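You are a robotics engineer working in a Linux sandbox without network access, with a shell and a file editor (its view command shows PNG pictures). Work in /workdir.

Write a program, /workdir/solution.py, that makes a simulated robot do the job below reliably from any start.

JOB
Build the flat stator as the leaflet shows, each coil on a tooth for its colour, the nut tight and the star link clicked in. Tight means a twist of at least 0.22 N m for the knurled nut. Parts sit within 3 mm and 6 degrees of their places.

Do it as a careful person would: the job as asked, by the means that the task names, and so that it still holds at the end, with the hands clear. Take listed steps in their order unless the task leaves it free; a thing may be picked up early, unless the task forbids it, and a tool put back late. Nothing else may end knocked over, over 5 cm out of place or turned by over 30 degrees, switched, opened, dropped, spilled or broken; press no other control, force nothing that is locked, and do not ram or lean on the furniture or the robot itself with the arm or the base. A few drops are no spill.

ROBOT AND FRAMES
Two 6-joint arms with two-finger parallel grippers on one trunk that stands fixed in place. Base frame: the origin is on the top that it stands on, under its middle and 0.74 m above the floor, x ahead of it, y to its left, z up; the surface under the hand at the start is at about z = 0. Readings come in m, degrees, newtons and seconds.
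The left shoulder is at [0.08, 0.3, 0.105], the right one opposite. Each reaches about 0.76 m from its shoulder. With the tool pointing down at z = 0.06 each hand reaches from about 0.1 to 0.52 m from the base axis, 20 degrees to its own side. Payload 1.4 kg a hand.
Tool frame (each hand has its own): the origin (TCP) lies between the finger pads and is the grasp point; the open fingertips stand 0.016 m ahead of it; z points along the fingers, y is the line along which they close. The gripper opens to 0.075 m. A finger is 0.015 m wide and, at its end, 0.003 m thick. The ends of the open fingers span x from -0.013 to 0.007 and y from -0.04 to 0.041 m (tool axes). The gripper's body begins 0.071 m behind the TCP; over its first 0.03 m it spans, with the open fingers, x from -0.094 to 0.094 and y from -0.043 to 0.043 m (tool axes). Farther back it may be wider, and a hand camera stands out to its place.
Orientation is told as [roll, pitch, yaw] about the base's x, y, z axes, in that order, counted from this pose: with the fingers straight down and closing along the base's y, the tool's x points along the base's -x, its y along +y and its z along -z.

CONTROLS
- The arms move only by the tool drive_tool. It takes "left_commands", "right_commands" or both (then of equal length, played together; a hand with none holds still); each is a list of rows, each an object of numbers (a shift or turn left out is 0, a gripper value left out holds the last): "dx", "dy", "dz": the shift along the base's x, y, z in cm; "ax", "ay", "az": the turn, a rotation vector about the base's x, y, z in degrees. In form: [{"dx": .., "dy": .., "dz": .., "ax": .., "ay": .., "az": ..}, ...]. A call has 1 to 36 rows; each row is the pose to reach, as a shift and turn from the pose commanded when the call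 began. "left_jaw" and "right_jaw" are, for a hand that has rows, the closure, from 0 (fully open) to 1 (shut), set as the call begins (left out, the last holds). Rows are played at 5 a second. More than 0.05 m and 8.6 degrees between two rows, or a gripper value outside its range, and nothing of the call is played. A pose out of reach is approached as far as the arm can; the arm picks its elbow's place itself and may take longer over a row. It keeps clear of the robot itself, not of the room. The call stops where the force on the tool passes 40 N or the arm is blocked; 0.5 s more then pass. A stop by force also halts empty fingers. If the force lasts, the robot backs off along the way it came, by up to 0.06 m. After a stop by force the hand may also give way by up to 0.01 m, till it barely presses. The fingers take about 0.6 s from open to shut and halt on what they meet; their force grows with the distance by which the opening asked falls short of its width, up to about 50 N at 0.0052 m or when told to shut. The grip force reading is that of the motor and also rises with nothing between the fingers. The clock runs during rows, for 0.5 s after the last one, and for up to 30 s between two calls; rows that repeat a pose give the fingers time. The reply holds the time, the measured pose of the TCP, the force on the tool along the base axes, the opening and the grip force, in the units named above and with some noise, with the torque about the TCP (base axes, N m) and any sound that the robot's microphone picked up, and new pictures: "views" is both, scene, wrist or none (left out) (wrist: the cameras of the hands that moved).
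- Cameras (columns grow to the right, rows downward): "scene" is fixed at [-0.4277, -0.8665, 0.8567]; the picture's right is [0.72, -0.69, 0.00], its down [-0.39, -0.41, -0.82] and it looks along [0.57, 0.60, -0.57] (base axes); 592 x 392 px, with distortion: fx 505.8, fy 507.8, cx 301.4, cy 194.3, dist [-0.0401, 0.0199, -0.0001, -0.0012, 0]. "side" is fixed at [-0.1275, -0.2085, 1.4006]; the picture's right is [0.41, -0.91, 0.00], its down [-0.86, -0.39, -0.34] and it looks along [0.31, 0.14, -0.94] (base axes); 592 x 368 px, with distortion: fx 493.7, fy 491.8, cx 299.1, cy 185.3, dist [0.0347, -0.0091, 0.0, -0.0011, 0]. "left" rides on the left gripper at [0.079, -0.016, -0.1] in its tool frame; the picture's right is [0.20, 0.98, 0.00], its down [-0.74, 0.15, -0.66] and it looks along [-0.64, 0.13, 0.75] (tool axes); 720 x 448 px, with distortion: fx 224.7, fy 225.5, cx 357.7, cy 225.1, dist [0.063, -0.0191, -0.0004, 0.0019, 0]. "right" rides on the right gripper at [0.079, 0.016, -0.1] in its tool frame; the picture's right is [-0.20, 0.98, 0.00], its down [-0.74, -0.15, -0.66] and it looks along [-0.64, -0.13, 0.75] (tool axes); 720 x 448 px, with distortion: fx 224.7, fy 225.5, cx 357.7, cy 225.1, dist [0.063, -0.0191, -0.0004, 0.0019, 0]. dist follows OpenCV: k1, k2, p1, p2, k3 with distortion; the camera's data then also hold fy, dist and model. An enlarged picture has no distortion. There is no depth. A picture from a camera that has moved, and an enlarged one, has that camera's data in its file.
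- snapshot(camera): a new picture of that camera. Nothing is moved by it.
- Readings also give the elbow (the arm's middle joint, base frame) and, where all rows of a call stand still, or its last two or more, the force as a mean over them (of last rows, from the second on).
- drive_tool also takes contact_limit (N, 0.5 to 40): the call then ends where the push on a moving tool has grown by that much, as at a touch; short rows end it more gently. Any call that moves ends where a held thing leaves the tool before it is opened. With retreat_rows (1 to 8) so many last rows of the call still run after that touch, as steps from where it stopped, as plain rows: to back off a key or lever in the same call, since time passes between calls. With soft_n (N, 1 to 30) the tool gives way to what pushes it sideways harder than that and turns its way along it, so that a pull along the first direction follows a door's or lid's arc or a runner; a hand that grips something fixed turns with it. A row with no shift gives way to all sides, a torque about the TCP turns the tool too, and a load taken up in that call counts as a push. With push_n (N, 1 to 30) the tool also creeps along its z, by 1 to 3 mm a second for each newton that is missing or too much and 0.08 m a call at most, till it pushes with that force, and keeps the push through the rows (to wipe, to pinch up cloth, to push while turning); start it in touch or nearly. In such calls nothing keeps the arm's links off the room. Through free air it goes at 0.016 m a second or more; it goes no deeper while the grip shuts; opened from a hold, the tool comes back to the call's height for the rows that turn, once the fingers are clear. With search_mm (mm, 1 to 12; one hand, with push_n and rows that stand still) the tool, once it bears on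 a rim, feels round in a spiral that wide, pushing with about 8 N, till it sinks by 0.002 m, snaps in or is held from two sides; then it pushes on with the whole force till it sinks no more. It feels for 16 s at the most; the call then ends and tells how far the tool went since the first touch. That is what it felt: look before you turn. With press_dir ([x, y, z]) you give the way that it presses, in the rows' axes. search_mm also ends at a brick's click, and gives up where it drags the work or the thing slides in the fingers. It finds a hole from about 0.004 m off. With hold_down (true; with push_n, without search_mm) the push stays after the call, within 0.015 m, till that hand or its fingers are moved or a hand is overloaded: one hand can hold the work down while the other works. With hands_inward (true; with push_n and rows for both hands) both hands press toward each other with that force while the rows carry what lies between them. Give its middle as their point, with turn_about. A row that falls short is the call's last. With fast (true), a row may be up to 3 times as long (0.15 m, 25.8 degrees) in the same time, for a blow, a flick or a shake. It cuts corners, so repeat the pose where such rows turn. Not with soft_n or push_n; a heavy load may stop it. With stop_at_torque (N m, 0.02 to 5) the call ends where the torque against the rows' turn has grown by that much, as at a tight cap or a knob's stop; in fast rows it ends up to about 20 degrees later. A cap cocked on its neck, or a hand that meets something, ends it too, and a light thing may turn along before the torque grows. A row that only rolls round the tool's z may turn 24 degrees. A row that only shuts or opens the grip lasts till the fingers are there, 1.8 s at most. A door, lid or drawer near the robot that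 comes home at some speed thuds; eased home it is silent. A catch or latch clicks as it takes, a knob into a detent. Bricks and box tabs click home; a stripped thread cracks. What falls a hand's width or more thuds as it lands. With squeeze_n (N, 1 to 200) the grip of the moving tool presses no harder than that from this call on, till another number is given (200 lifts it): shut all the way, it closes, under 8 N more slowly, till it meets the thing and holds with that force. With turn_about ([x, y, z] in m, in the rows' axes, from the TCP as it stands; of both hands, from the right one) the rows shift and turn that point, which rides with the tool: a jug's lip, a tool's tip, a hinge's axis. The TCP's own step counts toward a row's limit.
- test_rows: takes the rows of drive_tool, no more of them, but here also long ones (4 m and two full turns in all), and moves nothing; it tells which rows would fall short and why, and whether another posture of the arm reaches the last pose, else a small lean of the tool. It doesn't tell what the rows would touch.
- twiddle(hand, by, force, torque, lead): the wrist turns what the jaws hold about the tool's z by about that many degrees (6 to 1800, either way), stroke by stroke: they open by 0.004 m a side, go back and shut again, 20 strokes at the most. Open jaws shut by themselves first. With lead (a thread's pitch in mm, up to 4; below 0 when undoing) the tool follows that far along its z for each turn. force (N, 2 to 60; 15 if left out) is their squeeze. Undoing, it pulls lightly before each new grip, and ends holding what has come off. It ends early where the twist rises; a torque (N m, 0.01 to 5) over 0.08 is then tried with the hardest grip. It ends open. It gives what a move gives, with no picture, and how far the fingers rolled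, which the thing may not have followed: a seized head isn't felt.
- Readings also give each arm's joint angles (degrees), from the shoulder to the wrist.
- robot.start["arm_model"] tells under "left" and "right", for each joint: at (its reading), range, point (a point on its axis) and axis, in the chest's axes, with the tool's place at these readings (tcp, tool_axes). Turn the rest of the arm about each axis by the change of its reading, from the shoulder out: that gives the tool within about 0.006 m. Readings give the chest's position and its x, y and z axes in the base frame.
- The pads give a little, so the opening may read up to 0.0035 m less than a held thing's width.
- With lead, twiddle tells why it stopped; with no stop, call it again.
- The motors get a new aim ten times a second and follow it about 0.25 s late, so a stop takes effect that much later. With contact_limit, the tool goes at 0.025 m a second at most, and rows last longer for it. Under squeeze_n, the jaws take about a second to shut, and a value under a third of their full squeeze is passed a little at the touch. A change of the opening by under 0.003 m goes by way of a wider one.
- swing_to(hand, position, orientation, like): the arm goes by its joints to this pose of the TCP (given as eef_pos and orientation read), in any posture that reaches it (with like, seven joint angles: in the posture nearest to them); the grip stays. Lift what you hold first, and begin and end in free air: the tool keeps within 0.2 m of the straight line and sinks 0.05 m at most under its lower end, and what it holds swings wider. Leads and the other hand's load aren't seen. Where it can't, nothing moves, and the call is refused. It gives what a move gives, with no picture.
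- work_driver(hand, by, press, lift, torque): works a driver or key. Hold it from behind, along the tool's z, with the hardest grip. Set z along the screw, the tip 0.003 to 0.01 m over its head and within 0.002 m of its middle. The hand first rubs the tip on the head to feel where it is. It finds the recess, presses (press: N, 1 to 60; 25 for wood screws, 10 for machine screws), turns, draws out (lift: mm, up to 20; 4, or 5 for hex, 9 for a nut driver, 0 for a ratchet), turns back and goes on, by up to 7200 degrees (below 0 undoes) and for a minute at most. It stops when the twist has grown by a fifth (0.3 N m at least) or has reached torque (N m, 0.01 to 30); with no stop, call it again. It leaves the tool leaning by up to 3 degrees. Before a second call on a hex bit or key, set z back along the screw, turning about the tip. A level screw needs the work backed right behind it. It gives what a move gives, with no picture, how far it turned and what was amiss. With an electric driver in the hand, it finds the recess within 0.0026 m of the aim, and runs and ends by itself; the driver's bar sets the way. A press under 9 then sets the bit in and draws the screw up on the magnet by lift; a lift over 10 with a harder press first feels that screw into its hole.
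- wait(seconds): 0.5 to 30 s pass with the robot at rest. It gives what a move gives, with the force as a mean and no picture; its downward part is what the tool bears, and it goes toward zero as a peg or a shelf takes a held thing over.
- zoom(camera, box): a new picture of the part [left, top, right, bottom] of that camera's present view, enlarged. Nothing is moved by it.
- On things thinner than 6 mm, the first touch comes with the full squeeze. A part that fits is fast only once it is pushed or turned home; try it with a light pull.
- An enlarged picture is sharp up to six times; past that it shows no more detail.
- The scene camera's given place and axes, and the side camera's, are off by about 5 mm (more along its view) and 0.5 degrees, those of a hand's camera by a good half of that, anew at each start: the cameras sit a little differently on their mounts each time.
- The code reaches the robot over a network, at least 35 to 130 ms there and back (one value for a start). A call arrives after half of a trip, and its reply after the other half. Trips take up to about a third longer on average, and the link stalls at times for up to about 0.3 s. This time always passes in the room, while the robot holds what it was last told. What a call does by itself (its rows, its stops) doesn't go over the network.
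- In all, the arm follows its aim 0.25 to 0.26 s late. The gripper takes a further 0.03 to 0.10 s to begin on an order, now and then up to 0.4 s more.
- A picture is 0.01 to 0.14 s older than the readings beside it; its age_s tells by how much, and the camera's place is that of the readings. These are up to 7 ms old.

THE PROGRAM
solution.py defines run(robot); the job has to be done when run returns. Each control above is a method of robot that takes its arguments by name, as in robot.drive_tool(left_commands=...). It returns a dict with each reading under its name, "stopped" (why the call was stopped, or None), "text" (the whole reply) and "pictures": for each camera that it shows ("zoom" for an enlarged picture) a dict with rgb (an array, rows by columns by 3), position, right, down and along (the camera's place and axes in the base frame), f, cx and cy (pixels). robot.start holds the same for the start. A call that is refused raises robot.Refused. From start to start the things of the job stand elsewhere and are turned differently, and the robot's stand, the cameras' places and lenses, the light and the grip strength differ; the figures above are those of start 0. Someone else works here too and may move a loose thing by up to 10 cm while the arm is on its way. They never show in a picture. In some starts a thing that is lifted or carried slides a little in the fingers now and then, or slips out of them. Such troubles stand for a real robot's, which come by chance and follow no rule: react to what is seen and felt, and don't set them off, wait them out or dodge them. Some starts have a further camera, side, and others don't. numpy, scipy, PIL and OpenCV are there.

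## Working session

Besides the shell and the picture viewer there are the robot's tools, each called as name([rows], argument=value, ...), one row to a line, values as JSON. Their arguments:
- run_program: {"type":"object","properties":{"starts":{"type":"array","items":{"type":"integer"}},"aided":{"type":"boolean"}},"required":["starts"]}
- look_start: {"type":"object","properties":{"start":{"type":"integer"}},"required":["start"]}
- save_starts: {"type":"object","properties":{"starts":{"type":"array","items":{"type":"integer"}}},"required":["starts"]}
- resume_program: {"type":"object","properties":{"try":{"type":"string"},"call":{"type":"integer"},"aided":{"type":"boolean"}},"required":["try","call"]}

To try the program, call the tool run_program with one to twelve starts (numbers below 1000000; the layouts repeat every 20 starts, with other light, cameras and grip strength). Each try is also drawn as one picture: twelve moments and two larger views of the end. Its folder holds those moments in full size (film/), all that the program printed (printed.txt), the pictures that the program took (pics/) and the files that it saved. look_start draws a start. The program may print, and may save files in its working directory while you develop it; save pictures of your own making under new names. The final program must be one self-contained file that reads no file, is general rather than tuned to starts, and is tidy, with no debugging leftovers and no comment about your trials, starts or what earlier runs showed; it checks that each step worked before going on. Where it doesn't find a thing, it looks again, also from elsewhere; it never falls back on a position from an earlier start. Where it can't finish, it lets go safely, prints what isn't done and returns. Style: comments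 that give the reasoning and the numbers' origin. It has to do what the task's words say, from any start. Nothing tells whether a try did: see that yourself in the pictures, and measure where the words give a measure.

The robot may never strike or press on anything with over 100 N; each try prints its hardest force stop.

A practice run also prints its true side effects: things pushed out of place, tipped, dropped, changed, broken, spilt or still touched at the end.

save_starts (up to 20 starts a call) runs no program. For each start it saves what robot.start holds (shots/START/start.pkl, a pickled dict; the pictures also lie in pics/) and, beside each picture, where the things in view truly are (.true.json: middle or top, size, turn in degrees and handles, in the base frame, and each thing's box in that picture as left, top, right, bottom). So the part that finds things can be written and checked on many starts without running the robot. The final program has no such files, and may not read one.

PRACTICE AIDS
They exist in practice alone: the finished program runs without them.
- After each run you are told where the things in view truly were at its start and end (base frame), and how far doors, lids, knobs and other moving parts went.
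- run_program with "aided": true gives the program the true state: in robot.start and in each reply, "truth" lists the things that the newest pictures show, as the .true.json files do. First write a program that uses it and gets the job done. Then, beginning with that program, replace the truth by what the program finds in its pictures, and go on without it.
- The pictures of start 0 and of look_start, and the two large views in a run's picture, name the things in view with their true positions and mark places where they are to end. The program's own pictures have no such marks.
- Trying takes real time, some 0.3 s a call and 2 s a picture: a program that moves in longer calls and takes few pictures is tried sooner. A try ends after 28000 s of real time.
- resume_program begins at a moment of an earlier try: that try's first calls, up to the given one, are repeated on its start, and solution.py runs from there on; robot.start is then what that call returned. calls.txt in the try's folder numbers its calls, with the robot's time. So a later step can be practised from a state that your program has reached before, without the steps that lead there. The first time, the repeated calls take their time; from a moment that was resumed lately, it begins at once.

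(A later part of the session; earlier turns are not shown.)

run_program(starts=[2,16], aided=true)

```text
start 2: the program crashed; ended at 218 s after 172 calls; force stops 0; side effects: none; picture: runs/010_start2/film.png
truly, at the start (base frame, m): coil middle [0.074, 0.127, 0.01], turned -52.0 degrees; coil middle [0.134, -0.233, 0.01], turned 83.0 degrees; coil middle [0.208, 0.294, 0.01], turned 168.0 degrees; coil middle [0.21, -0.342, 0.01], turned -20.0 degrees; coil middle [0.11, -0.027, 0.01], turned -72.0 degrees; coil middle [0.33, -0.2, 0.01], turned 79.0 degrees; coil middle [0.354, 0.094, 0.01], turned 179.0 degrees; coil middle [0.396, -0.053, 0.01], turned 171.0 degrees; coil middle [0.219, -0.209, 0.01], turned -27.0 degrees; clamp disc middle [0.352, 0.356, 0.008], turned -28.0 degrees; knurled nut middle [0.316, -0.339, 0.007], turned 0.0 degrees; star link middle [0.372, -0.263, 0.012], turned 176.0 degrees; work gloves middle [0.524, 0.398, 0.013], turned -82.0 degrees; leaflet middle [0.536, -0.034, 0.133], turned -90.0 degrees; stator core middle [0.255, -0.05, 0.031], turned -90.0 degrees
truly, at the end (base frame, m): coil middle [0.293, -0.093, 0.024], turned -60.0 degrees; coil middle [0.134, -0.233, 0.01], turned 83.0 degrees; coil middle [0.208, 0.294, 0.01], turned 168.0 degrees; coil middle [0.293, -0.007, 0.024], turned 60.0 degrees; coil middle [0.084, -0.077, 0.01], turned -78.0 degrees; coil middle [0.33, -0.2, 0.01], turned 79.0 degrees; coil middle [0.218, -0.05, 0.024], turned -180.0 degrees; coil middle [0.229, -0.082, 0.024], turned -140.0 degrees; coil middle [0.219, -0.209, 0.01], turned -27.0 degrees; clamp disc middle [0.352, 0.356, 0.008], turned -28.0 degrees; knurled nut middle [0.316, -0.339,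 0.007], turned 0.0 degrees; star link middle [0.372, -0.263, 0.012], turned 176.0 degrees; stator core middle [0.255, -0.05, 0.031], turned -90.0 degrees; work gloves middle [0.524, 0.398, 0.013], turned -82.0 degrees; leaflet middle [0.536, -0.034, 0.133], turned -90.0 degrees
calls 173 wall 236 cpu 25
Traceback (most recent call last):
  File "solution.py", line 1528, in run
    try: _main(_L)
         ~~~~~^^^^
  File "solution.py", line 1492, in run
    m = job.fetch(name)
  File "solution.py", line 1478, in fetch
    H.pick(p, m.arm, m.grip)
    ~~~~~~^^^^^^^^^^^^^^^^^^
  File "solution.py", line 1336, in pick
    bench.reach(arm, raised(part.pose @ grip.tool, LIFT), opening)
    ~~~~~~~~~~~^^^^^^^^^^^^^^^^^^^^^^^^^^^^^^^^^^^^^^^^^^^^^^^^^^^
  File "solution.py", line 939, in reach
    self.go(arm, joints, width)
    ~~~~~~~^^^^^^^^^^^^^^^^^^^^
  File "solution.py", line 927, in go
    arm.travel(stops, width)
    ~~~~~~~~~~^^^^^^^^^^^^^^
  File "solution.py", line 776, in travel
    raise Setback(f"the {self.side} arm was stopped on its way")
<run_path>.Setback: the right arm was stopped on its way

start 16: the program crashed; ended at 142 s after 148 calls; force stops 0; side effects: flat coil1 is still touched; picture: runs/010_start16/film.png
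truly, at the start (base frame, m): coil middle [0.218, -0.165, 0.01], turned -175.0 degrees; coil middle [0.164, -0.239, 0.01], turned 82.0 degrees; coil middle [0.311, 0.085, 0.01], turned -118.0 degrees; coil middle [0.375, -0.244, 0.01], turned 105.0 degrees; coil middle [0.244, 0.184, 0.01], turned 85.0 degrees; coil middle [0.156, -0.056, 0.01], turned -105.0 degrees; coil middle [0.34, 0.147, 0.01], turned 86.0 degrees; coil middle [0.209, 0.088, 0.01], turned 93.0 degrees; coil middle [0.33, -0.315, 0.01], turned -110.0 degrees; clamp disc middle [0.247, 0.292, 0.008], turned -80.0 degrees; knurled nut middle [0.508, -0.336, 0.007], turned -12.0 degrees; star link middle [0.456, -0.355, 0.012], turned -55.0 degrees; stator core middle [0.355, -0.1, 0.031], turned -90.0 degrees; work gloves middle [0.624, 0.348, 0.013], turned -82.0 degrees; leaflet middle [0.586, -0.065, 0.133], turned -91.0 degrees
truly, at the end (base frame, m): coil middle [0.394, -0.056, 0.05], turned 60.0 degrees; coil middle [0.164, -0.239, 0.01], turned 82.0 degrees; coil middle [0.311, 0.085, 0.01], turned -118.0 degrees; coil middle [0.318, -0.101, 0.024], turned -180.0 degrees; coil middle [0.244, 0.184, 0.01], turned 85.0 degrees; coil middle [0.156, -0.056, 0.01], turned -105.0 degrees; coil middle [0.34, 0.147, 0.01], turned 86.0 degrees; coil middle [0.209, 0.088, 0.01], turned 93.0 degrees; coil middle [0.33, -0.315, 0.01], turned -110.0 degrees; clamp disc middle [0.247, 0.292, 0.008], turned -80.0 degrees; knurled nut middle [0.508, -0.336, 0.007], turned -12.0 degrees; star link middle [0.456, -0.355, 0.012], turned -55.0 degrees; stator core middle [0.355, -0.1, 0.031], turned -90.0 degrees; leaflet middle [0.586, -0.065, 0.133], turned -91.0 degrees; work gloves middle [0.624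, 0.348, 0.013], turned -82.0 degrees
calls 149 wall 177 cpu 21
Traceback (most recent call last):
  File "solution.py", line 1528, in run
    try: _main(_L)
         ~~~~~^^^^
  File "solution.py", line 1497, in run
    job.handler.slip_on(m.arm, m.seat)
    ~~~~~~~~~~~~~~~~~~~^^^^^^^^^^^^^^^
  File "solution.py", line 1432, in slip_on
    goal = self.enter(arm, seat, 0.007)
  File "solution.py", line 1419, in enter
    goal = self.line_up(arm, seat, seat.entry + 0.003)
  File "solution.py", line 1397, in line_up
    raise Setback(f"the {arm.load.kind.name} won't line up")
<run_path>.Setback: the red coil won't line up
```

```bash
cd /workdir; ls; ls src dev exp runs; wc -l src/*
```

```text
__pycache__
dev
exp
pics
runs
shots
solution.py
src
start0
dev:
a.png
ba.py
cal0.py
cal1.py
cal2.py
core0.py
core1.py
core2.py
core_views.pkl
core_views3.pkl
devlib.py
explib.py
fing.py
fits.py
found.py
k0.py
layouts.py
lib.py
m.png
m2.png
m_scene0.png
m_scene1.png
m_side0.png
m_side1.png
mk.sh
mklib.sh
mkres.sh
mont.py
p0.txt
p1.txt
part_views.pkl
parts0.py
parts1.py
plan0.py
replay.py
stiff.py
t.py
util.py

exp:
e1.py
e2.py
e3.py
e4.py
e5.py
e6.py

runs:
002_start15
003_start15
004_start15
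005_start10
005_start2
005_start8
006_start10
006_start2
006_start22
007_start2
008_start2
009_start2
010_start16
010_start2

src:
a_geom.py
b_kin.py
c_shapes.py
d_vision.py
e_room.py
f_arm.py
g_plan.py
h_eyes.py
i_survey.py
j_work.py
k_job.py
   86 src/a_geom.py
   88 src/b_kin.py
  253 src/c_shapes.py
  157 src/d_vision.py
  110 src/e_room.py
  102 src/f_arm.py
  207 src/g_plan.py
  234 src/h_eyes.py
   81 src/i_survey.py
  130 src/j_work.py
   50 src/k_job.py
 1498 total
```

```bash
cd /workdir; cat src/a_geom.py src/b_kin.py src/c_shapes.py
```

```text
import collections
import contextlib
import functools
import itertools
import math
from types import SimpleNamespace

import cv2
import numpy as np
from scipy.optimize import least_squares
from scipy.spatial import ConvexHull
from scipy.spatial.distance import cdist
from scipy.spatial.transform import Rotation

MM = 0.001
DEG = math.pi / 180


# ------------------------------------------------------------------ poses

def pose(xyz=(0, 0, 0), rot=None):
    out = np.eye(4)
    out[:3, 3] = xyz
    if rot is not None:
        out[:3, :3] = rot
    return out


def rot_of(vector):
    return cv2.Rodrigues(np.asarray(vector, float).reshape(3, 1))[0]


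def vector_of(rot):
    return Rotation.from_matrix(rot[:3, :3]).as_rotvec()


def rot_z(angle):
    c, s = math.cos(angle), math.sin(angle)
    return np.array([[c, -s, 0], [s, c, 0], [0, 0, 1.0]])


def flat(x, y, z=0.0, yaw=0.0):
    """Pose of something that stands upright."""
    return pose((x, y, z), rot_z(yaw))


def inv(frame):
    return pose(-frame[:3, :3].T @ frame[:3, 3], frame[:3, :3].T)


def carry(frame, points):
    """Points given in `frame`, told in the frame's parent."""
    return np.asarray(points, float) @ frame[:3, :3].T + frame[:3, 3]


def yaw_of(frame):
    return math.atan2(frame[1, 0] - frame[0, 1], frame[0, 0] + frame[1, 1])


def tilt_of(frame):
    return math.acos(min(1.0, max(-1.0, frame[2, 2])))


def wrap(angle):
    return (angle + math.pi) % (2 * math.pi) - math.pi


def norm(vector):
    return float(np.linalg.norm(vector))


def gap(a, b):
    """Shift and turn (six numbers, parent axes) that take pose a to pose b."""
    return np.concatenate([b[:3, 3] - a[:3, 3], vector_of(b[:3, :3] @ a[:3, :3].T)])


def moved(frame, step):
    """The pose shifted and turned about its own origin; the reverse of gap()."""
    return pose(frame[:3, 3] + step[:3], rot_of(step[3:6]) @ frame[:3, :3])


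def raised(frame, height):
    return pose((0, 0, height)) @ frame


TOOL_DOWN = np.diag([-1.0, 1.0, -1.0])      # the tool's axes at orientation [0, 0, 0]


# ------------------------------------------------------------- kinematics
# Lengths and ranges are those of robot.start["arm_model"]. Both arms are built
# alike; the left one only counts its joints 1, 5 and 6 the other way round.
# Angles here are zero with the upper arm upright, the forearm level and the
# tool pointing down.

ARM_FOOT = {"left": np.array([0.06, 0.3, 0.105]), "right": np.array([0.06, -0.3, 0.105])}
LINKS = np.array([[0, 0, 0], [0.02, 0, 0], [0, 0, 0.264], [0.245, 0, 0.06],
                  [0, 0, -0.074], [0, 0, 0], [-0.044, 0, -0.1663]])
AXES = np.array([[0, 0, 1], [0, 1, 0], [0, 1, 0], [0, 1, 0], [-1, 0, 0], [0, 0, -1.0]])
JOINT_LOW = np.radians([-148, -88, -63, -178, -88, -118])       # the elbow is kept 13 degrees from straight
JOINT_HIGH = np.radians([148, 118, 85, -2, 88, 118])


def joints_of(side, reading):
    angles = np.delete(np.array(reading, float), 2) - [0, 0, 90, 90, 90, 0]
    if side == "left":
        angles *= [-1, 1, 1, 1, -1, -1]
    return np.radians(angles)


def chain(side, joints):
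    """The tool's pose, and a point on each joint's axis with its direction."""
    place, rot = ARM_FOOT[side], np.eye(3)
    points, axes = [], []
    for link, axis, angle in zip(LINKS, AXES, joints):
        place = place + rot @ link
        points.append(place)
        axes.append(rot @ axis)
        rot = rot @ rot_of(axis * angle)
    return pose(place + rot @ LINKS[6], rot @ TOOL_DOWN), np.array(points), np.array(axes)


def forward(side, joints):
    return chain(side, joints)[0]


def jacobian(side, joints):
    tool, points, axes = chain(side, joints)
    return np.vstack([np.cross(axes, tool[:3, 3] - points).T, axes.T])


def inverse(side, tool):
    """Joint angles (elbow up) for a pose of the tool; None beyond the arm's length."""
    hand = tool[:3, :3] @ TOOL_DOWN
    wrist = tool[:3, 3] - hand @ LINKS[6] - ARM_FOOT[side]
    swing = math.atan2(wrist[1], wrist[0])
    hand = rot_z(-swing) @ hand
    pitch = math.atan2(hand[0, 2], hand[2, 2])
    lean = math.asin(min(1.0, max(-1.0, hand[1, 2])))
    roll = math.atan2(-hand[1, 0], hand[1, 1])
    out = math.hypot(wrist[0], wrist[1]) - LINKS[1, 0] - LINKS[4, 2] * math.sin(pitch)
    up = wrist[2] - LINKS[4, 2] * math.cos(pitch)
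    upper, fore, span = LINKS[2, 2], math.hypot(LINKS[3, 0], LINKS[3, 2]), math.hypot(out, up)
    if not abs(upper - fore) < span < upper + fore:
        return None
    bend = math.acos((span ** 2 - upper ** 2 - fore ** 2) / (2 * upper * fore))
    shoulder = math.atan2(out, up) - math.atan2(fore * math.sin(bend), upper + fore * math.cos(bend))
    elbow = bend - math.atan2(LINKS[3, 0], LINKS[3, 2])
    return np.array([swing, shoulder, elbow, pitch - shoulder - elbow, lean, roll])


def joint_room(joints):
    """The least angle that any joint has left before its end."""
    if joints is None:
        return -math.inf
    return float(min((joints - JOINT_LOW).min(), (JOINT_HIGH - joints).min()))


def joint_steps(side, stops, shift, turn):
    """Postures along straight lines between the stops, at most this shift and turn of the tool apart."""
    way = [stops[0]]
    for start, end in zip(stops, stops[1:]):
        rates = np.array([jacobian(side, joints) @ (end - start) for joints in np.linspace(start, end, 4)])
        count = max(np.linalg.norm(rates[:, :3], axis=1).max() / shift,
                    np.linalg.norm(rates[:, 3:], axis=1).max() / turn)
        way.extend(np.linspace(start, end, int(count) + 2)[1:])
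    return way


def camera_mount(side):
    """A hand's camera in its tool frame, as the robot's data give it."""
    s = 1 if side == "right" else -1
    right, along = np.array([-0.2028 * s, 0.9792, 0]), np.array([-0.6432, -0.1332 * s, 0.754])
    axes = Rotation.from_matrix(np.column_stack([right, np.cross(along, right), along]))
    return pose((0.0785, 0.0163 * s, -0.1005), axes.as_matrix())


# ----------------------------------------------------------------- shapes
# A thing is located by fitting its edges to a picture. Each edge has a key:
# weights for red, green and blue whose sum is higher on the thing's side of
# the edge than on anything that may lie behind it.

LIGHTER = (0.33, 0.33, 0.33)
DARKER = (-0.33, -0.33, -0.33)
TANNER = (0.8, 0.0, -0.8)
LESS_TAN = (-0.8, 0.0, 0.6)
LESS_GREEN = (0.8, -0.9, 0.0)
GREENER = (-0.8, 0.8, -0.15)
YELLOWER = (0.3, 0.5, -0.8)
REDDER = (0.7, -0.7, 0.0)
BLUER = (-0.6, -0.1, 0.7)
UP = np.array([0, 0, 1.0])


def circle(radius, corners=36, centre=(0, 0)):
    angles = np.arange(corners) * 2 * math.pi / corners
    return np.column_stack([np.cos(angles), np.sin(angles)]) * radius + centre


def trapezium(x0, x1, half0, half1):
    """Outline from x0 to x1, with these half widths at its two ends."""
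    return np.array([[x0, -half0], [x1, -half1], [x1, half1], [x0, half0]], float)


def shrunk(outline, by):
    """The outline with each of its sides moved inward."""
    sides = np.roll(outline, -1, axis=0) - outline
    inward = sides[:, ::-1] * [-1, 1] / np.linalg.norm(sides, axis=1, keepdims=True)
    before = np.roll(inward, 1, axis=0)
    return outline + by * (inward + before) / (1 + (inward * before).sum(1, keepdims=True))


def at_height(outline, z):
    return np.column_stack([outline, np.full(len(outline), z)])


def lump(points):
    """The planes (normal, offset) that bound the convex hull of some points."""
    return np.unique(ConvexHull(points).equations.round(7), axis=0)


def placed(lumps, frame):
    back = inv(frame)
    return [planes @ back for planes in lumps]


class Shape:
    """Edge points to look for and convex lumps that hide them; built in mm, kept in m."""

    def __init__(self, spacing):
        self.spacing = spacing
        self.rows = np.zeros((0, 15))
        self.names = np.zeros(0, str)
        self.lumps = []

    def edge(self, name, start, end, face, other, key, trim=0.0):
        """An edge with its face on the left. It shows while both normals point to the camera."""
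        start, end = np.asarray(start, float), np.asarray(end, float)
        length = norm(end - start)
        along = (end - start) / length
        count = max(1, round((length - 2 * trim) / self.spacing))
        steps = trim + (np.arange(count) + 0.5) / count * (length - 2 * trim)
        rows = [np.concatenate([(start + s * along) * MM, along, face, other, key]) for s in steps]
        self.rows = np.vstack([self.rows, rows])
        self.names = np.append(self.names, [name] * count)

    def loop(self, name, outline, z, far=None, near=None, foot=None, trim=0.0):
        """Edges of upright walls round an outline (anticlockwise; clockwise for a hole).

        Keys are given for the top edge where its wall is turned away (far), where
        the wall shows (near), and for the lower end of a wall that shows (foot).
        """
        points = at_height(outline, z)
        for a, b in zip(points, np.roll(points, -1, axis=0)):
            wall = np.cross(b - a, UP) / norm(b - a)
            if far:
                self.edge(name, a, b, UP, -wall, far, trim)
            if near:
                self.edge(name, a, b, UP, wall, near, trim)
            if foot:
                self.edge(name, a, b, wall, wall, foot, trim)

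    def chamfer(self, name, outline, z, inset, rise, far=None, near=None, trim=0.0):
        """Edges of a chamfer that rises inward from walls that end at z."""
        low, high = at_height(outline, z), at_height(shrunk(outline, inset), z + rise)
        for i in range(len(low)):
            a, b = low[i - 1], low[i]
            wall = np.cross(b - a, UP) / norm(b - a)
            slope = (wall * rise + UP * inset) / math.hypot(rise, inset)
            if near:
                self.edge(name, a, b, slope, wall, near, trim)
            if far:
                self.edge(name, a, b, slope, -wall, far, trim)
                self.edge(name, high[i - 1], high[i], UP, -slope, far, trim)

    def corners(self, name, outline, z0, z1, key):
        """The upright edges of a prism, where they are its silhouette."""
        low, high = at_height(outline, z0), at_height(outline, z1)
        walls = np.cross(np.roll(low, -1, axis=0) - low, UP)
        walls /= np.linalg.norm(walls, axis=1, keepdims=True)
        for i, wall in enumerate(walls):
            self.edge(name, high[i], low[i], wall, -walls[i - 1], key)
            self.edge(name, low[i], high[i], walls[i - 1], -wall, key)

    def solid(self, outline, z0, z1):
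        self.lumps.append(lump(np.vstack([at_height(outline, z0), at_height(outline, z1)]) * MM))


# Sizes in mm, measured in enlarged pictures of the parts taken from many sides.
# The core's frame stands on the bench under the stud, with the socket toward -x.
# A loose part's frame is in the middle of its underside.

CORE = SimpleNamespace(
    rim_out=77.12, rim_in=71.95, rim_top=20.51, rim_foot=4.76, rim_inset=0.64, rim_rise=0.93, floor=15.0,
    tooth_in=39.14, tooth_out=60.83, tooth_half_in=6.74, tooth_half_out=14.58,
    tooth_wall=36.11,
    stud=5.5, stud_top=58.5,
    plate_near=-111.93, plate_far=95.02, plate_half=104.98, plate_top=4.0,
    block_near=-104.0, block_half=18.0, block_top=20.84,
    socket_near=-100.69, socket_far=-81.5, socket_half=12.55, socket_top=27.33,
    mark_near=-100.43, mark_far=-97.6, mark_half=5.13, mark_top=27.61)
COIL = SimpleNamespace(
    inner=-17.0, outer=17.0, half_inner=11.0, half_outer=23.38, height=20.0, flange=3.0, foot=0.09,
    hole_inner=-11.46, hole_outer=11.46, hole_half_inner=7.11, hole_half_outer=15.46)
DISC = SimpleNamespace(radius=38.0, thickness=2.98, hub=14.07, hub_top=12.02, height=15.0, hole=6.56)
NUT = SimpleNamespace(foot=3.59, radius=16.83, height=14.0, hole=6.14)
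LINK = SimpleNamespace(half_x=9.97, half_y=13.0, plug=6.73, height=23.36,
                       mark_near=-10.36, mark_far=-6.58, mark_half=5.1, mark_top=24.2, mark_foot=6.95)
COIL_KEYS = {"red": REDDER, "yellow": YELLOWER, "blue": BLUER}


def tooth_angle(tooth):
    """Teeth are counted anticlockwise from the one beside the socket."""
    return math.pi + tooth * 40 * DEG


def core_shape():
    c, shape = CORE, Shape(3.0)
    shape.chamfer("rim", circle(c.rim_out, 40), c.rim_top - c.rim_rise, c.rim_inset, c.rim_rise, TANNER, LIGHTER)
    shape.loop("rim foot", circle(c.rim_out, 40), c.rim_foot, foot=TANNER)
    shape.loop("rim inside", circle(c.rim_in, 40)[::-1], c.rim_top, far=TANNER, near=TANNER)
    shape.solid(circle(c.rim_out - 0.6, 18), c.rim_foot + 0.5, c.rim_top - 1)
    outline = trapezium(c.tooth_in, c.tooth_out, c.tooth_half_in, c.tooth_half_out)
    for tooth in range(9):
        turned = outline @ rot_z(tooth_angle(tooth))[:2, :2].T
        shape.loop("tooth", turned, c.tooth_wall, near=LIGHTER, trim=1.5)
        shape.solid(shrunk(turned, 0.05), c.floor, c.tooth_wall + 1)
    shape.solid(circle(c.stud + 1, 8), c.floor, c.stud_top + 1)
    plate = trapezium(c.plate_near, c.plate_far, c.plate_half, c.plate_half)
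    shape.spacing = 8.0
    shape.loop("plate", plate, c.plate_top, far=LESS_GREEN, trim=2)
    shape.spacing = 1.5
    block = trapezium(c.block_near, -c.rim_out, c.block_half, c.block_half)
    shape.solid(block, c.rim_foot, c.block_top - 0.5)
    socket = trapezium(c.socket_near, c.socket_far, c.socket_half, c.socket_half)
    shape.loop("socket", socket, c.socket_top, far=DARKER, trim=1)
    shape.loop("socket foot", socket, c.block_top, foot=LESS_TAN, trim=1)
    shape.solid(socket, c.block_top + 0.5, c.socket_top - 0.5)
    mark = trapezium(c.mark_near, c.mark_far, c.mark_half, c.mark_half)
    shape.spacing = 0.8
    shape.loop("mark", mark, c.mark_top, far=YELLOWER, near=YELLOWER, trim=0.6)
    return shape


def coil_shape(colour):
    c, shape, key = COIL, Shape(1.2), COIL_KEYS[colour]
    outline = trapezium(c.inner, c.outer, c.half_inner, c.half_outer)
    hole = trapezium(c.hole_inner, c.hole_outer, c.hole_half_inner, c.hole_half_outer)
    lit = tuple(np.add(key, LIGHTER) * 0.7)       # the hole's walls have the top's colour, in shade
    shape.loop("top", outline, c.height, far=key, trim=2.5)
    shape.loop("flange", outline, c.height - c.flange, foot=key, trim=2.5)
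    shape.loop("hole", hole[::-1], c.height, far=lit, near=lit, trim=1.2)
    shape.loop("foot", outline, c.foot, foot=key, trim=2.5)
    shape.solid(outline * 0.98, 0.5, c.height - 0.5)
    return shape


def disc_shape():
    d, shape = DISC, Shape(2.0)
    shape.loop("top", circle(d.radius, 72), d.thickness, far=TANNER, near=LIGHTER)
    shape.loop("hole", circle(d.hole)[::-1], d.height, far=LIGHTER, near=LIGHTER)
    shape.loop("hub", circle(d.hub), d.hub_top + 2, near=LIGHTER)
    shape.solid(circle(d.radius - 0.3, 18), 0, d.thickness - 0.3)
    shape.solid(circle(d.hub - 0.3, 12), 0, d.height - 0.5)
    return shape


def nut_shape():
    n, shape = NUT, Shape(1.5)
    shape.loop("top", circle(n.radius, 72), n.height, far=TANNER, near=REDDER)
    shape.loop("foot", circle(n.radius, 72), n.foot, foot=YELLOWER)
    shape.loop("hole", circle(n.hole)[::-1], n.height, far=LIGHTER, near=LIGHTER)
    shape.solid(circle(n.radius - 0.3, 12), 0.5, n.height - 0.5)
    return shape


def link_shape():
    k, shape = LINK, Shape(1.0)
    body = trapezium(-k.half_x, k.half_x, k.half_y, k.half_y)
    shape.loop("top", body, k.height, far=GREENER, trim=1.5)
    shape.loop("foot", body, k.plug, foot=GREENER, trim=1.5)
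    shape.corners("corner", body - np.sign(body) * 0.3, k.plug + 1.5, k.height - 1.5, GREENER)
    shape.spacing = 0.5
    mark = at_height(trapezium(k.mark_near, k.mark_far, k.mark_half, k.mark_half), k.mark_top)
    front, drop = np.array([-1.0, 0, 0]), UP * (k.mark_top - k.mark_foot)
    for a, b in zip(mark, mark[1:]):
        shape.edge("mark", a, b, UP, UP, TANNER, 0.6)
    shape.edge("mark", mark[3], mark[0], UP, -front, TANNER, 0.6)
    shape.spacing = 1.0
    stripe = [mark[3], mark[3] - drop, mark[0] - drop, mark[0]]
    for a, b in zip(stripe, stripe[1:]):
        shape.edge("stripe", a, b, front, front, TANNER, 0.8)
    shape.solid(body * 0.94, k.plug + 0.5, k.height - 0.5)
    return shape


# One finger in the tool's frame (mm): height z, from x to x, and thickness. It is
# a thin blade up to 11 mm behind the TCP and a thick wedge from there on.
FINGER = [(16, -8, 4, 2.2), (11, -12, 7, 3), (-11, -29, 8.5, 6.5), (-55, -64, 11, 26), (-75, -94, 11, 28)]


def finger_points(width, sections):
    """Corner points (m) of the finger on the +y side."""
    return np.array([[x, width / MM / 2 + y, z] for z, x0, x1, thick in sections
                     for x in (x0, x1) for y in (0, thick)]) * MM


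def fingertip_shape(width):
    """The outline of both fingertips as the hand's camera sees it, in the tool's frame."""
    shape, front = Shape(0.7), np.array([1.0, 0, 0])
    lines = [([-23.4, 0, -7.8], [-5.9, 0, 13.8], 1.5), ([-5.9, 0, 13.8], [2, 0, 13.8], 1.5),
             ([5.4, 0, 14.2], [5.4, 2.2, 14.2], 0.4), ([6, 3.0, 12.2], [7, 5.8, -7.8], 1.5)]
    for start, end, trim in lines:
        start, end = np.array([start, end]) + [0, width / MM / 2, 0]
        shape.edge("finger", end, start, front, front, DARKER, trim)
        shape.edge("finger", start * [1, -1, 1], end * [1, -1, 1], front, front, DARKER, trim)
    return shape


@functools.lru_cache(maxsize=None)
def hand_lumps(width_mm):
    """What the hand hides from its own camera, with a margin of 1.2 mm."""
    margin = np.array([[1, 1, 1], [1, -1, 1], [-1, 1, 1], [-1, -1, 1]]) * 1.2 * MM
    lumps = [lump(np.array([[x, y, z] for x in (-96, 15) for y in (-70, 70) for z in (-56, -200)]) * MM)]
    for sections in (FINGER[:3], FINGER[2:]):
        points = (finger_points(width_mm * MM, sections)[:, None] + margin).reshape(-1, 3)
        lumps += [lump(points), lump(points * [1, -1, 1])]
    return lumps
```

```bash
cd /workdir; cat src/d_vision.py src/e_room.py src/f_arm.py
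```

```text
# --------------------------------------------------------------- pictures

class Picture:
    """A picture without lens distortion. Poses handed to it are in the camera's frame."""

    def __init__(self, data, gains=(1, 1, 1)):
        rgb = np.ascontiguousarray(data["rgb"])
        self.f, self.centre = data["f"], np.array([data["cx"], data["cy"]]) - 0.5
        if data.get("dist") is not None:
            plain = np.array([[self.f, 0, self.centre[0]], [0, self.f, self.centre[1]], [0, 0, 1]])
            lens = plain.copy()
            lens[1, 1] = data["fy"]
            maps = cv2.initUndistortRectifyMap(lens, np.asarray(data["dist"], float), None, plain,
                                               rgb.shape[1::-1], cv2.CV_32FC1)
            rgb = cv2.remap(rgb, *maps, cv2.INTER_LINEAR, borderMode=cv2.BORDER_REPLICATE)
        self.rgb = rgb.astype(np.float32) * np.float32(gains)
        self.size = np.array(rgb.shape[1::-1])
        axes = Rotation.from_matrix(np.column_stack([data["right"], data["down"], data["along"]]))
        self.place = pose(data["position"], axes.as_matrix())

    def pixels(self, points):
        return self.centre + self.f * points[..., :2] / np.maximum(points[..., 2:], 1e-3)

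    def shows(self, pixels, border=3):
        return ((pixels >= border) & (pixels <= self.size - 1 - border)).all(axis=-1)

    def colours(self, pixels):
        pixels = pixels.astype(np.float32)
        return cv2.remap(self.rgb, pixels[..., 0], pixels[..., 1], cv2.INTER_LINEAR,
                         borderMode=cv2.BORDER_REPLICATE)


def hidden(points, lumps):
    """Which points have one of the lumps between them and the camera."""
    out = np.zeros(len(points), bool)
    for planes in lumps:
        slope = points @ planes[:, :3].T
        slope[slope == 0] = 1e-12
        cut = -planes[:, 3] / slope
        enter = np.where(slope < 0, cut, 0).max(axis=1, initial=0)
        leave = np.where(slope > 0, cut, 1).min(axis=1, initial=0.999)
        out |= enter < leave
    return out


def edges_in_view(picture, shape, frame, blockers):
    """Numbers of the shape's edge points that the picture should show."""
    rows, eye = shape.rows, inv(frame)[:3, 3]
    sight = eye - rows[:, :3]
    sight /= np.linalg.norm(sight, axis=1, keepdims=True)
    points = carry(frame, rows[:, :3])
    facing = ((sight * rows[:, 6:9]).sum(1) > 0.12) & ((sight * rows[:, 9:12]).sum(1) > 0.05)
    chosen = np.flatnonzero(facing & (points[:, 2] > 0.02) & picture.shows(picture.pixels(points)))
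    return chosen[~hidden(points[chosen], placed(shape.lumps, frame) + list(blockers))]


def edge_geometry(picture, rows, frame):
    """Pixels, outward normals in the picture, and how far a step of the pose moves each along its normal."""
    points = carry(frame, rows[:, :3])
    pixels = picture.pixels(points)
    along = picture.pixels(points + rows[:, 3:6] @ frame[:3, :3].T * 1e-4) - pixels
    along /= np.linalg.norm(along, axis=1, keepdims=True) + 1e-12
    normals = np.column_stack([-along[:, 1], along[:, 0]])
    depth = points[:, 2:]
    pull = np.hstack([normals, -(normals * points[:, :2]).sum(1, keepdims=True) / depth]) * picture.f / depth
    pull = pull @ frame[:3, :3]
    return pixels, normals, np.hstack([pull, np.cross(rows[:, :3], pull)])


def edge_profiles(picture, pixels, normals, keys, reach):
    """How sharply the key falls at each whole pixel from -reach to reach along the normal."""
    steps = np.arange(-reach - 2, reach + 3)[None, :, None] * normals[:, None]
    along = normals[:, None, ::-1] * [1, -1]
    colours = sum(picture.colours(pixels[:, None] + steps + along * s) for s in (-2, -1, 0, 1, 2)) / 5
    level = (colours * keys[:, None]).sum(axis=2)
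    return (2 * (level[:, 1:-3] - level[:, 3:-1]) + level[:, :-4] - level[:, 4:]) / 8


EDGE_MIN = 1.2      # grey levels a pixel; the grain gives about a third of this


def nearest_edges(picture, pixels, normals, keys, reach):
    """Offset (pixels) and strength of the best edge near each point; strength 0 where there is none."""
    fall = edge_profiles(picture, pixels, normals, keys, reach + 1)
    before, here, after = fall[:, :-2], fall[:, 1:-1], fall[:, 2:]
    steps = np.arange(-reach, reach + 1)
    peaks = np.where((here >= before) & (here > after) & (here > EDGE_MIN), here, 0)
    best = np.arange(len(pixels)), np.argmax(np.sqrt(peaks) * np.exp(-0.7 * (steps / reach) ** 2), axis=1)
    curve = np.minimum(before[best] - 2 * here[best] + after[best], -1e-6)
    return steps[best[1]] + np.clip(0.5 * (before[best] - after[best]) / curve, -1, 1), peaks[best]


def nudged(frame, step):
    """The pose after a step of six numbers in its own axes."""
    return frame @ pose(step[:3], rot_of(step[3:]))


def own_gap(a, b):
    return gap(np.eye(4), inv(a) @ b)


def spread(shift_mm, height_mm, tilt_deg, turn_deg):
    """How far a pose may be off, in the thing's own axes."""
    return np.array([shift_mm * MM, shift_mm * MM, height_mm * MM, tilt_deg * DEG, tilt_deg * DEG, turn_deg * DEG])


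def fit_shape(picture, shape, frame, doubt, reach, blockers=(), expected=None):
    """Pull a pose onto the edges in the picture, looking at first `reach` pixels to each side.

    `doubt` ties it loosely to the expected pose. The result tells the pose, the
    share of the edge points in view that were found, their number, and how well
    each way of moving is pinned (the inverse of the covariance).
    """
    expected = frame if expected is None else expected
    tie = np.diag(doubt ** -2.0)
    reaches = [3, 2, 2]
    while reaches[0] < reach:
        reaches.insert(0, min(math.ceil(reaches[0] * 1.5), math.ceil(reach)))
    for span in reaches[:1] + reaches:
        rows = shape.rows[edges_in_view(picture, shape, frame, blockers)]
        if len(rows) < 12:
            return SimpleNamespace(pose=frame, share=0.0, found=0, firmness=np.zeros((6, 6)))
        pixels, normals, slopes = edge_geometry(picture, rows, frame)
        offsets, strengths = nearest_edges(picture, pixels, normals, rows[:, 12:], span)
        # Neighbouring points err together, so all of them count as 40 at the most.
        trust = np.minimum(strengths / 5, 1) * min(1, 40 / len(rows))
        scale, step = max(0.4, span / 5), np.zeros(6)
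        for _ in range(4):
            weights = trust / (scale ** 2 + (offsets - slopes @ step) ** 2)
            firmness = slopes.T @ (slopes * weights[:, None])
            step = np.linalg.solve(firmness + tie, slopes.T @ (weights * offsets) + tie @ own_gap(frame, expected))
        frame = nudged(frame, step)
    slack = max(1.0, 0.35 * MM * picture.f / frame[2, 3])
    found = (strengths > 0) & (abs(offsets - slopes @ step) < slack)
    return SimpleNamespace(pose=frame, share=float(found.mean()), found=int(found.sum()), firmness=firmness)


def slide_shape(picture, shape, frame, reach, blockers=()):
    """The pose slid across the picture, by up to `reach` pixels, to where its edges meet most; and their score."""
    rows = shape.rows[edges_in_view(picture, shape, frame, blockers)]
    if len(rows) < 12:
        return frame, 0.0
    rows = rows[::math.ceil(len(rows) / 200)]
    pixels, normals, _ = edge_geometry(picture, rows, frame)
    stride = max(1.0, reach / 16)
    line = np.arange(-16, 17) * stride
    line = line[abs(line) <= reach]
    shifts = np.stack(np.meshgrid(line, line), axis=-1).reshape(-1, 2)
    middle, across = pixels[:, None] + shifts, normals[:, None] * (1 + stride)
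    fall = ((picture.colours(middle - across) - picture.colours(middle + across)) * rows[:, None, 12:]).sum(2)
    scores = np.clip(fall, -10, 25).mean(axis=0)
    shift = shifts[np.argmax(scores)]
    middle = pixels.mean(axis=0) - picture.centre
    rays = [np.append(p, picture.f) / math.hypot(*p, picture.f) for p in (middle, middle + shift)]
    return pose(rot=rot_of(np.cross(*rays))) @ frame, float(scores.max())


# ------------------------------------------------------------ keeping clear
# The arm is a cloud of balls (x, y, z, radius), the room a list of convex lumps.

HUB = np.radians([0, 3, 8, -11, 0, 0])      # tool down, 0.24 m from the arm's foot and 0.14 m up


def beads(start, end, radius, count):
    return np.column_stack([np.linspace(start, end, count), np.full(count, radius)])


def rolled(frame, balls):
    return np.column_stack([carry(frame, balls[:, :3]), balls[:, 3]])


@functools.lru_cache(maxsize=None)
def hand_balls(side, width_mm):
    """Fingers, rails, motor and the camera on its stalk, in the tool's frame."""
    balls, table = [], np.array(FINGER[::-1], float)
    for z in (15, 10, 3, -4, -11, -20, -31, -43, -55, -70):
        x0, x1, thick = (np.interp(z, table[:, 0], column) for column in table.T[1:])
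        r, count = thick / 2, math.ceil((x1 - x0) / max(thick * 0.8, 7)) + 1
        for y in (width_mm / 2 + r, -width_mm / 2 - r):
            balls.append(beads([x0 + r, y, z], [x1 - r, y, z], r, count))
    balls += [beads([x, -30, -86], [x, 30, -86], 18, 4) for x in (-78, -52, -26, -2)]
    balls.append(beads([-44, 0, -110], [-44, 0, -175], 35, 3))
    eye = camera_mount(side)[:3, 3] / MM
    balls += [beads([-10, eye[1], -115], eye + [0, 0, -12], 10, 7), beads(eye, eye + [10, 0, -12], 17, 2)]
    return np.vstack(balls) * MM


def arm_balls(side, joints, hand):
    """Balls of the hand with its wrist, of the forearm, and of the upper arm with its shoulder."""
    tool, points, axes = chain(side, joints)
    wrist = beads(points[4] - axes[4] * 0.035, points[4] - axes[4] * 0.065, 0.037, 2)
    shoulder = beads(points[1] - axes[1] * 0.018, points[1] + axes[1] * 0.018, 0.04, 2)
    span = points[3] - points[2]
    kink = points[2] + 0.2 * (span + np.cross(span, axes[2]))
    return (np.vstack([rolled(tool, hand), wrist]),
            np.vstack([beads(points[2], kink, 0.055, 2), beads(kink, points[3], 0.042, 6)]),
            np.vstack([shoulder, beads(points[1], points[2], 0.035, 7)]))


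def ball_gap(some, others):
    return float((cdist(some[:, :3], others[:, :3]) - some[:, 3:] - others[:, 3]).min())


def block(outline, z0, z1, margin=0.0):
    """An upright prism as a lump (sizes in mm), grown by a margin."""
    return lump(np.vstack([at_height(outline, z0), at_height(outline, z1)]) * MM) - [0, 0, 0, margin * MM]


class Space:
    """What one arm has to keep clear of."""

    def __init__(self, side, lumps, other_arm):
        self.side, self.other_arm = side, other_arm[other_arm[:, 3] > 0.005] + [0, 0, 0, 0.02]
        self.planes = np.vstack(lumps)
        self.firsts = np.cumsum([0] + [len(planes) for planes in lumps[:-1]])

    def distances(self, points):
        beyond = points @ self.planes[:, :3].T + self.planes[:, 3]
        return np.maximum.reduceat(beyond, self.firsts, axis=1).min(axis=1)

    def clearance(self, joints, hand):
        front, fore, upper = arm_balls(self.side, joints, hand)
        balls = np.vstack([front, fore])
        return min(float((self.distances(balls[:, :3]) - balls[:, 3]).min()),
                   ball_gap(front, upper), ball_gap(balls, self.other_arm))

    def passable(self, stops, hand, slope):
        """A way must keep 15 mm clear, except that it may close in on tight ends at this slope."""
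        way = joint_steps(self.side, stops, 0.012, 6 * DEG)
        places = np.array([forward(self.side, joints)[:3, 3] for joints in way])
        need = np.full(len(way), 0.015)
        for end in (0, -1):
            ramp = np.linalg.norm(places - places[end], axis=1) * slope
            need = np.minimum(need, self.clearance(way[end], hand) - 0.002 + ramp)
        coarse_first = sorted(range(len(way)), key=lambda i: (i + 2) % 4)
        return all(self.clearance(way[i], hand) >= need[i] for i in coarse_first)

    def route(self, start, goal, hand):
        """The shortest clear way that draws up or back from both ends; failing that, one by random stops."""
        dice = np.random.default_rng(0)

        def retreats(joints):
            hub = np.concatenate([joints[:1], HUB[1:5], joints[5:]])
            above = [inverse(self.side, raised(forward(self.side, joints), up)) for up in (0.03, 0.06)]
            above = [stop for stop in above if joint_room(stop) > 4 * DEG]
            return ([[]] + [[stop] for stop in above] + [[stop, hub] for stop in above[:1]]
                    + [[joints + share * (hub - joints)] for share in (0.3, 0.6, 1.0)])

        def stray(joints):
            near = joints + dice.uniform() * (HUB - joints) * [0, 1, 1, 1, 1, 0]
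            near += dice.normal(size=6) * np.radians([20, 12, 12, 12, 10, 30])
            return np.clip(near, JOINT_LOW + 5 * DEG, JOINT_HIGH - 5 * DEG)

        def length(stops):
            return np.linalg.norm(np.diff(stops, axis=0), axis=1).sum()

        outs, ins = retreats(start), retreats(goal)
        plain = sorted(([start, *out, *back[::-1], goal] for out in outs for back in ins), key=length)
        detours = sorted(([start, *outs[i % 2], stray(start), stray(goal), *ins[i // 2 % 2], goal] for i in range(150)),
                         key=length)
        for ways, slope in ((plain, 1 / 8), (plain, 1 / 30), (detours, 1 / 30)):
            for stops in ways:
                if self.passable(stops, hand, slope):
                    return stops
        return None


# ------------------------------------------------------------------ an arm

OPEN = 0.075


class Setback(Exception):
    """A step did not work. The job looks again and goes on from what it finds."""


class Arm:
    """Works in true poses: the joints' offsets, once measured, stand between these and the robot's."""

    def __init__(self, robot, side):
        self.robot, self.side = robot, side
        self.offsets, self.mount = np.zeros(6), camera_mount(side)
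        self.load, self.held = None, None       # the part in the fingers, and its pose in the tool's frame
        self.note(robot.start)
        self.command = self.reading

    def note(self, reply):
        own = {key.split("_", 1)[1]: value for key, value in reply.items() if key.startswith(self.side + "_")}
        turn = Rotation.from_euler("xyz", own["orientation"], degrees=True).as_matrix()
        self.reading = pose(own["eef_pos"], turn @ TOOL_DOWN)
        self.angles = joints_of(self.side, own["joint angles"])
        self.width, self.force, self.torque = own["width"], np.array(own["force"]), np.array(own["ft_torque"])
        self.text = reply.get("text", "")

    @property
    def joints(self):
        return self.angles + self.offsets

    @property
    def tool(self):
        # The pose is read more finely than the angles, so these only give the correction.
        return self.reading @ inv(forward(self.side, self.angles)) @ forward(self.side, self.joints)

    @property
    def aim(self):
        """Where the tool would be if nothing held it back."""
        return self.command @ inv(self.reading) @ self.tool

    @property
    def camera(self):
        return self.tool @ self.mount

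    def posture(self, tool, spare=0.0):
        """True joint angles for a pose, if every joint has this much of its range to spare."""
        joints = inverse(self.side, tool)
        return joints if self.room(joints) > spare else None

    def room(self, joints):
        return -math.inf if joints is None else min(joint_room(joints), joint_room(joints - self.offsets))

    def balls(self, width=None):
        balls = hand_balls(self.side, round(max(self.width, width or 0) / MM))
        return balls if self.load is None else np.vstack([balls, rolled(self.held, self.load.kind.balls)])

    def play(self, orders, width=None, **options):
        """Drive through poses as the robot counts them. False if it stopped on the way."""
        if width is not None:
            options[self.side + "_jaw"] = float(np.clip(1 - width / OPEN, 0, 1))
        for first in range(0, len(orders), 36):
            some = orders[first:first + 36]
            steps = [gap(self.command, order) * np.repeat([100, 1 / DEG], 3) for order in some]
            rows = [dict(zip(("dx", "dy", "dz", "ax", "ay", "az"), step.tolist())) for step in steps]
            reply = self.robot.drive_tool(**{self.side + "_commands": rows}, **options)
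            self.note(reply)
            if reply["stopped"] or "out of reach" in self.text or "now the measured" in self.text:
                self.command = self.reading
                return False
            self.command = some[-1]
        return True

    def travel(self, stops, width=None):
        """Through free air by the joints. Each stop's row is doubled, or the lagging arm would cut the corner."""
        way = []
        for leg in zip(stops, stops[1:]):
            way += joint_steps(self.side, leg, 0.03, 8 * DEG)[1:] + [leg[1]]
        if not self.play([forward(self.side, joints - self.offsets) for joints in way], width):
            raise Setback(f"the {self.side} arm was stopped on its way")

    def follow(self, path, width=None, **options):
        """Along true poses, one a row."""
        way = [self.posture(tool) for tool in path]
        if any(joints is None for joints in way):
            raise Setback(f"the {self.side} arm does not reach that far")
        return self.play([forward(self.side, joints - self.offsets) for joints in way], width, **options)

    def glide(self, goal, pace=0.008, width=None, **options):
        """In a straight line, `pace` metres a row."""
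        start = self.aim
        step = gap(start, goal)
        count = int(max(norm(step[:3]) / pace, norm(step[3:]) / (6 * DEG))) + 1
        return self.follow([moved(start, step * (i + 1) / count) for i in range(count)], width, **options)

    def rise(self, height, pace=0.008, **options):
        return self.glide(raised(self.aim, height), pace, **options)

    def jaws(self, width, **options):
        self.play([self.command], width, **options)
```

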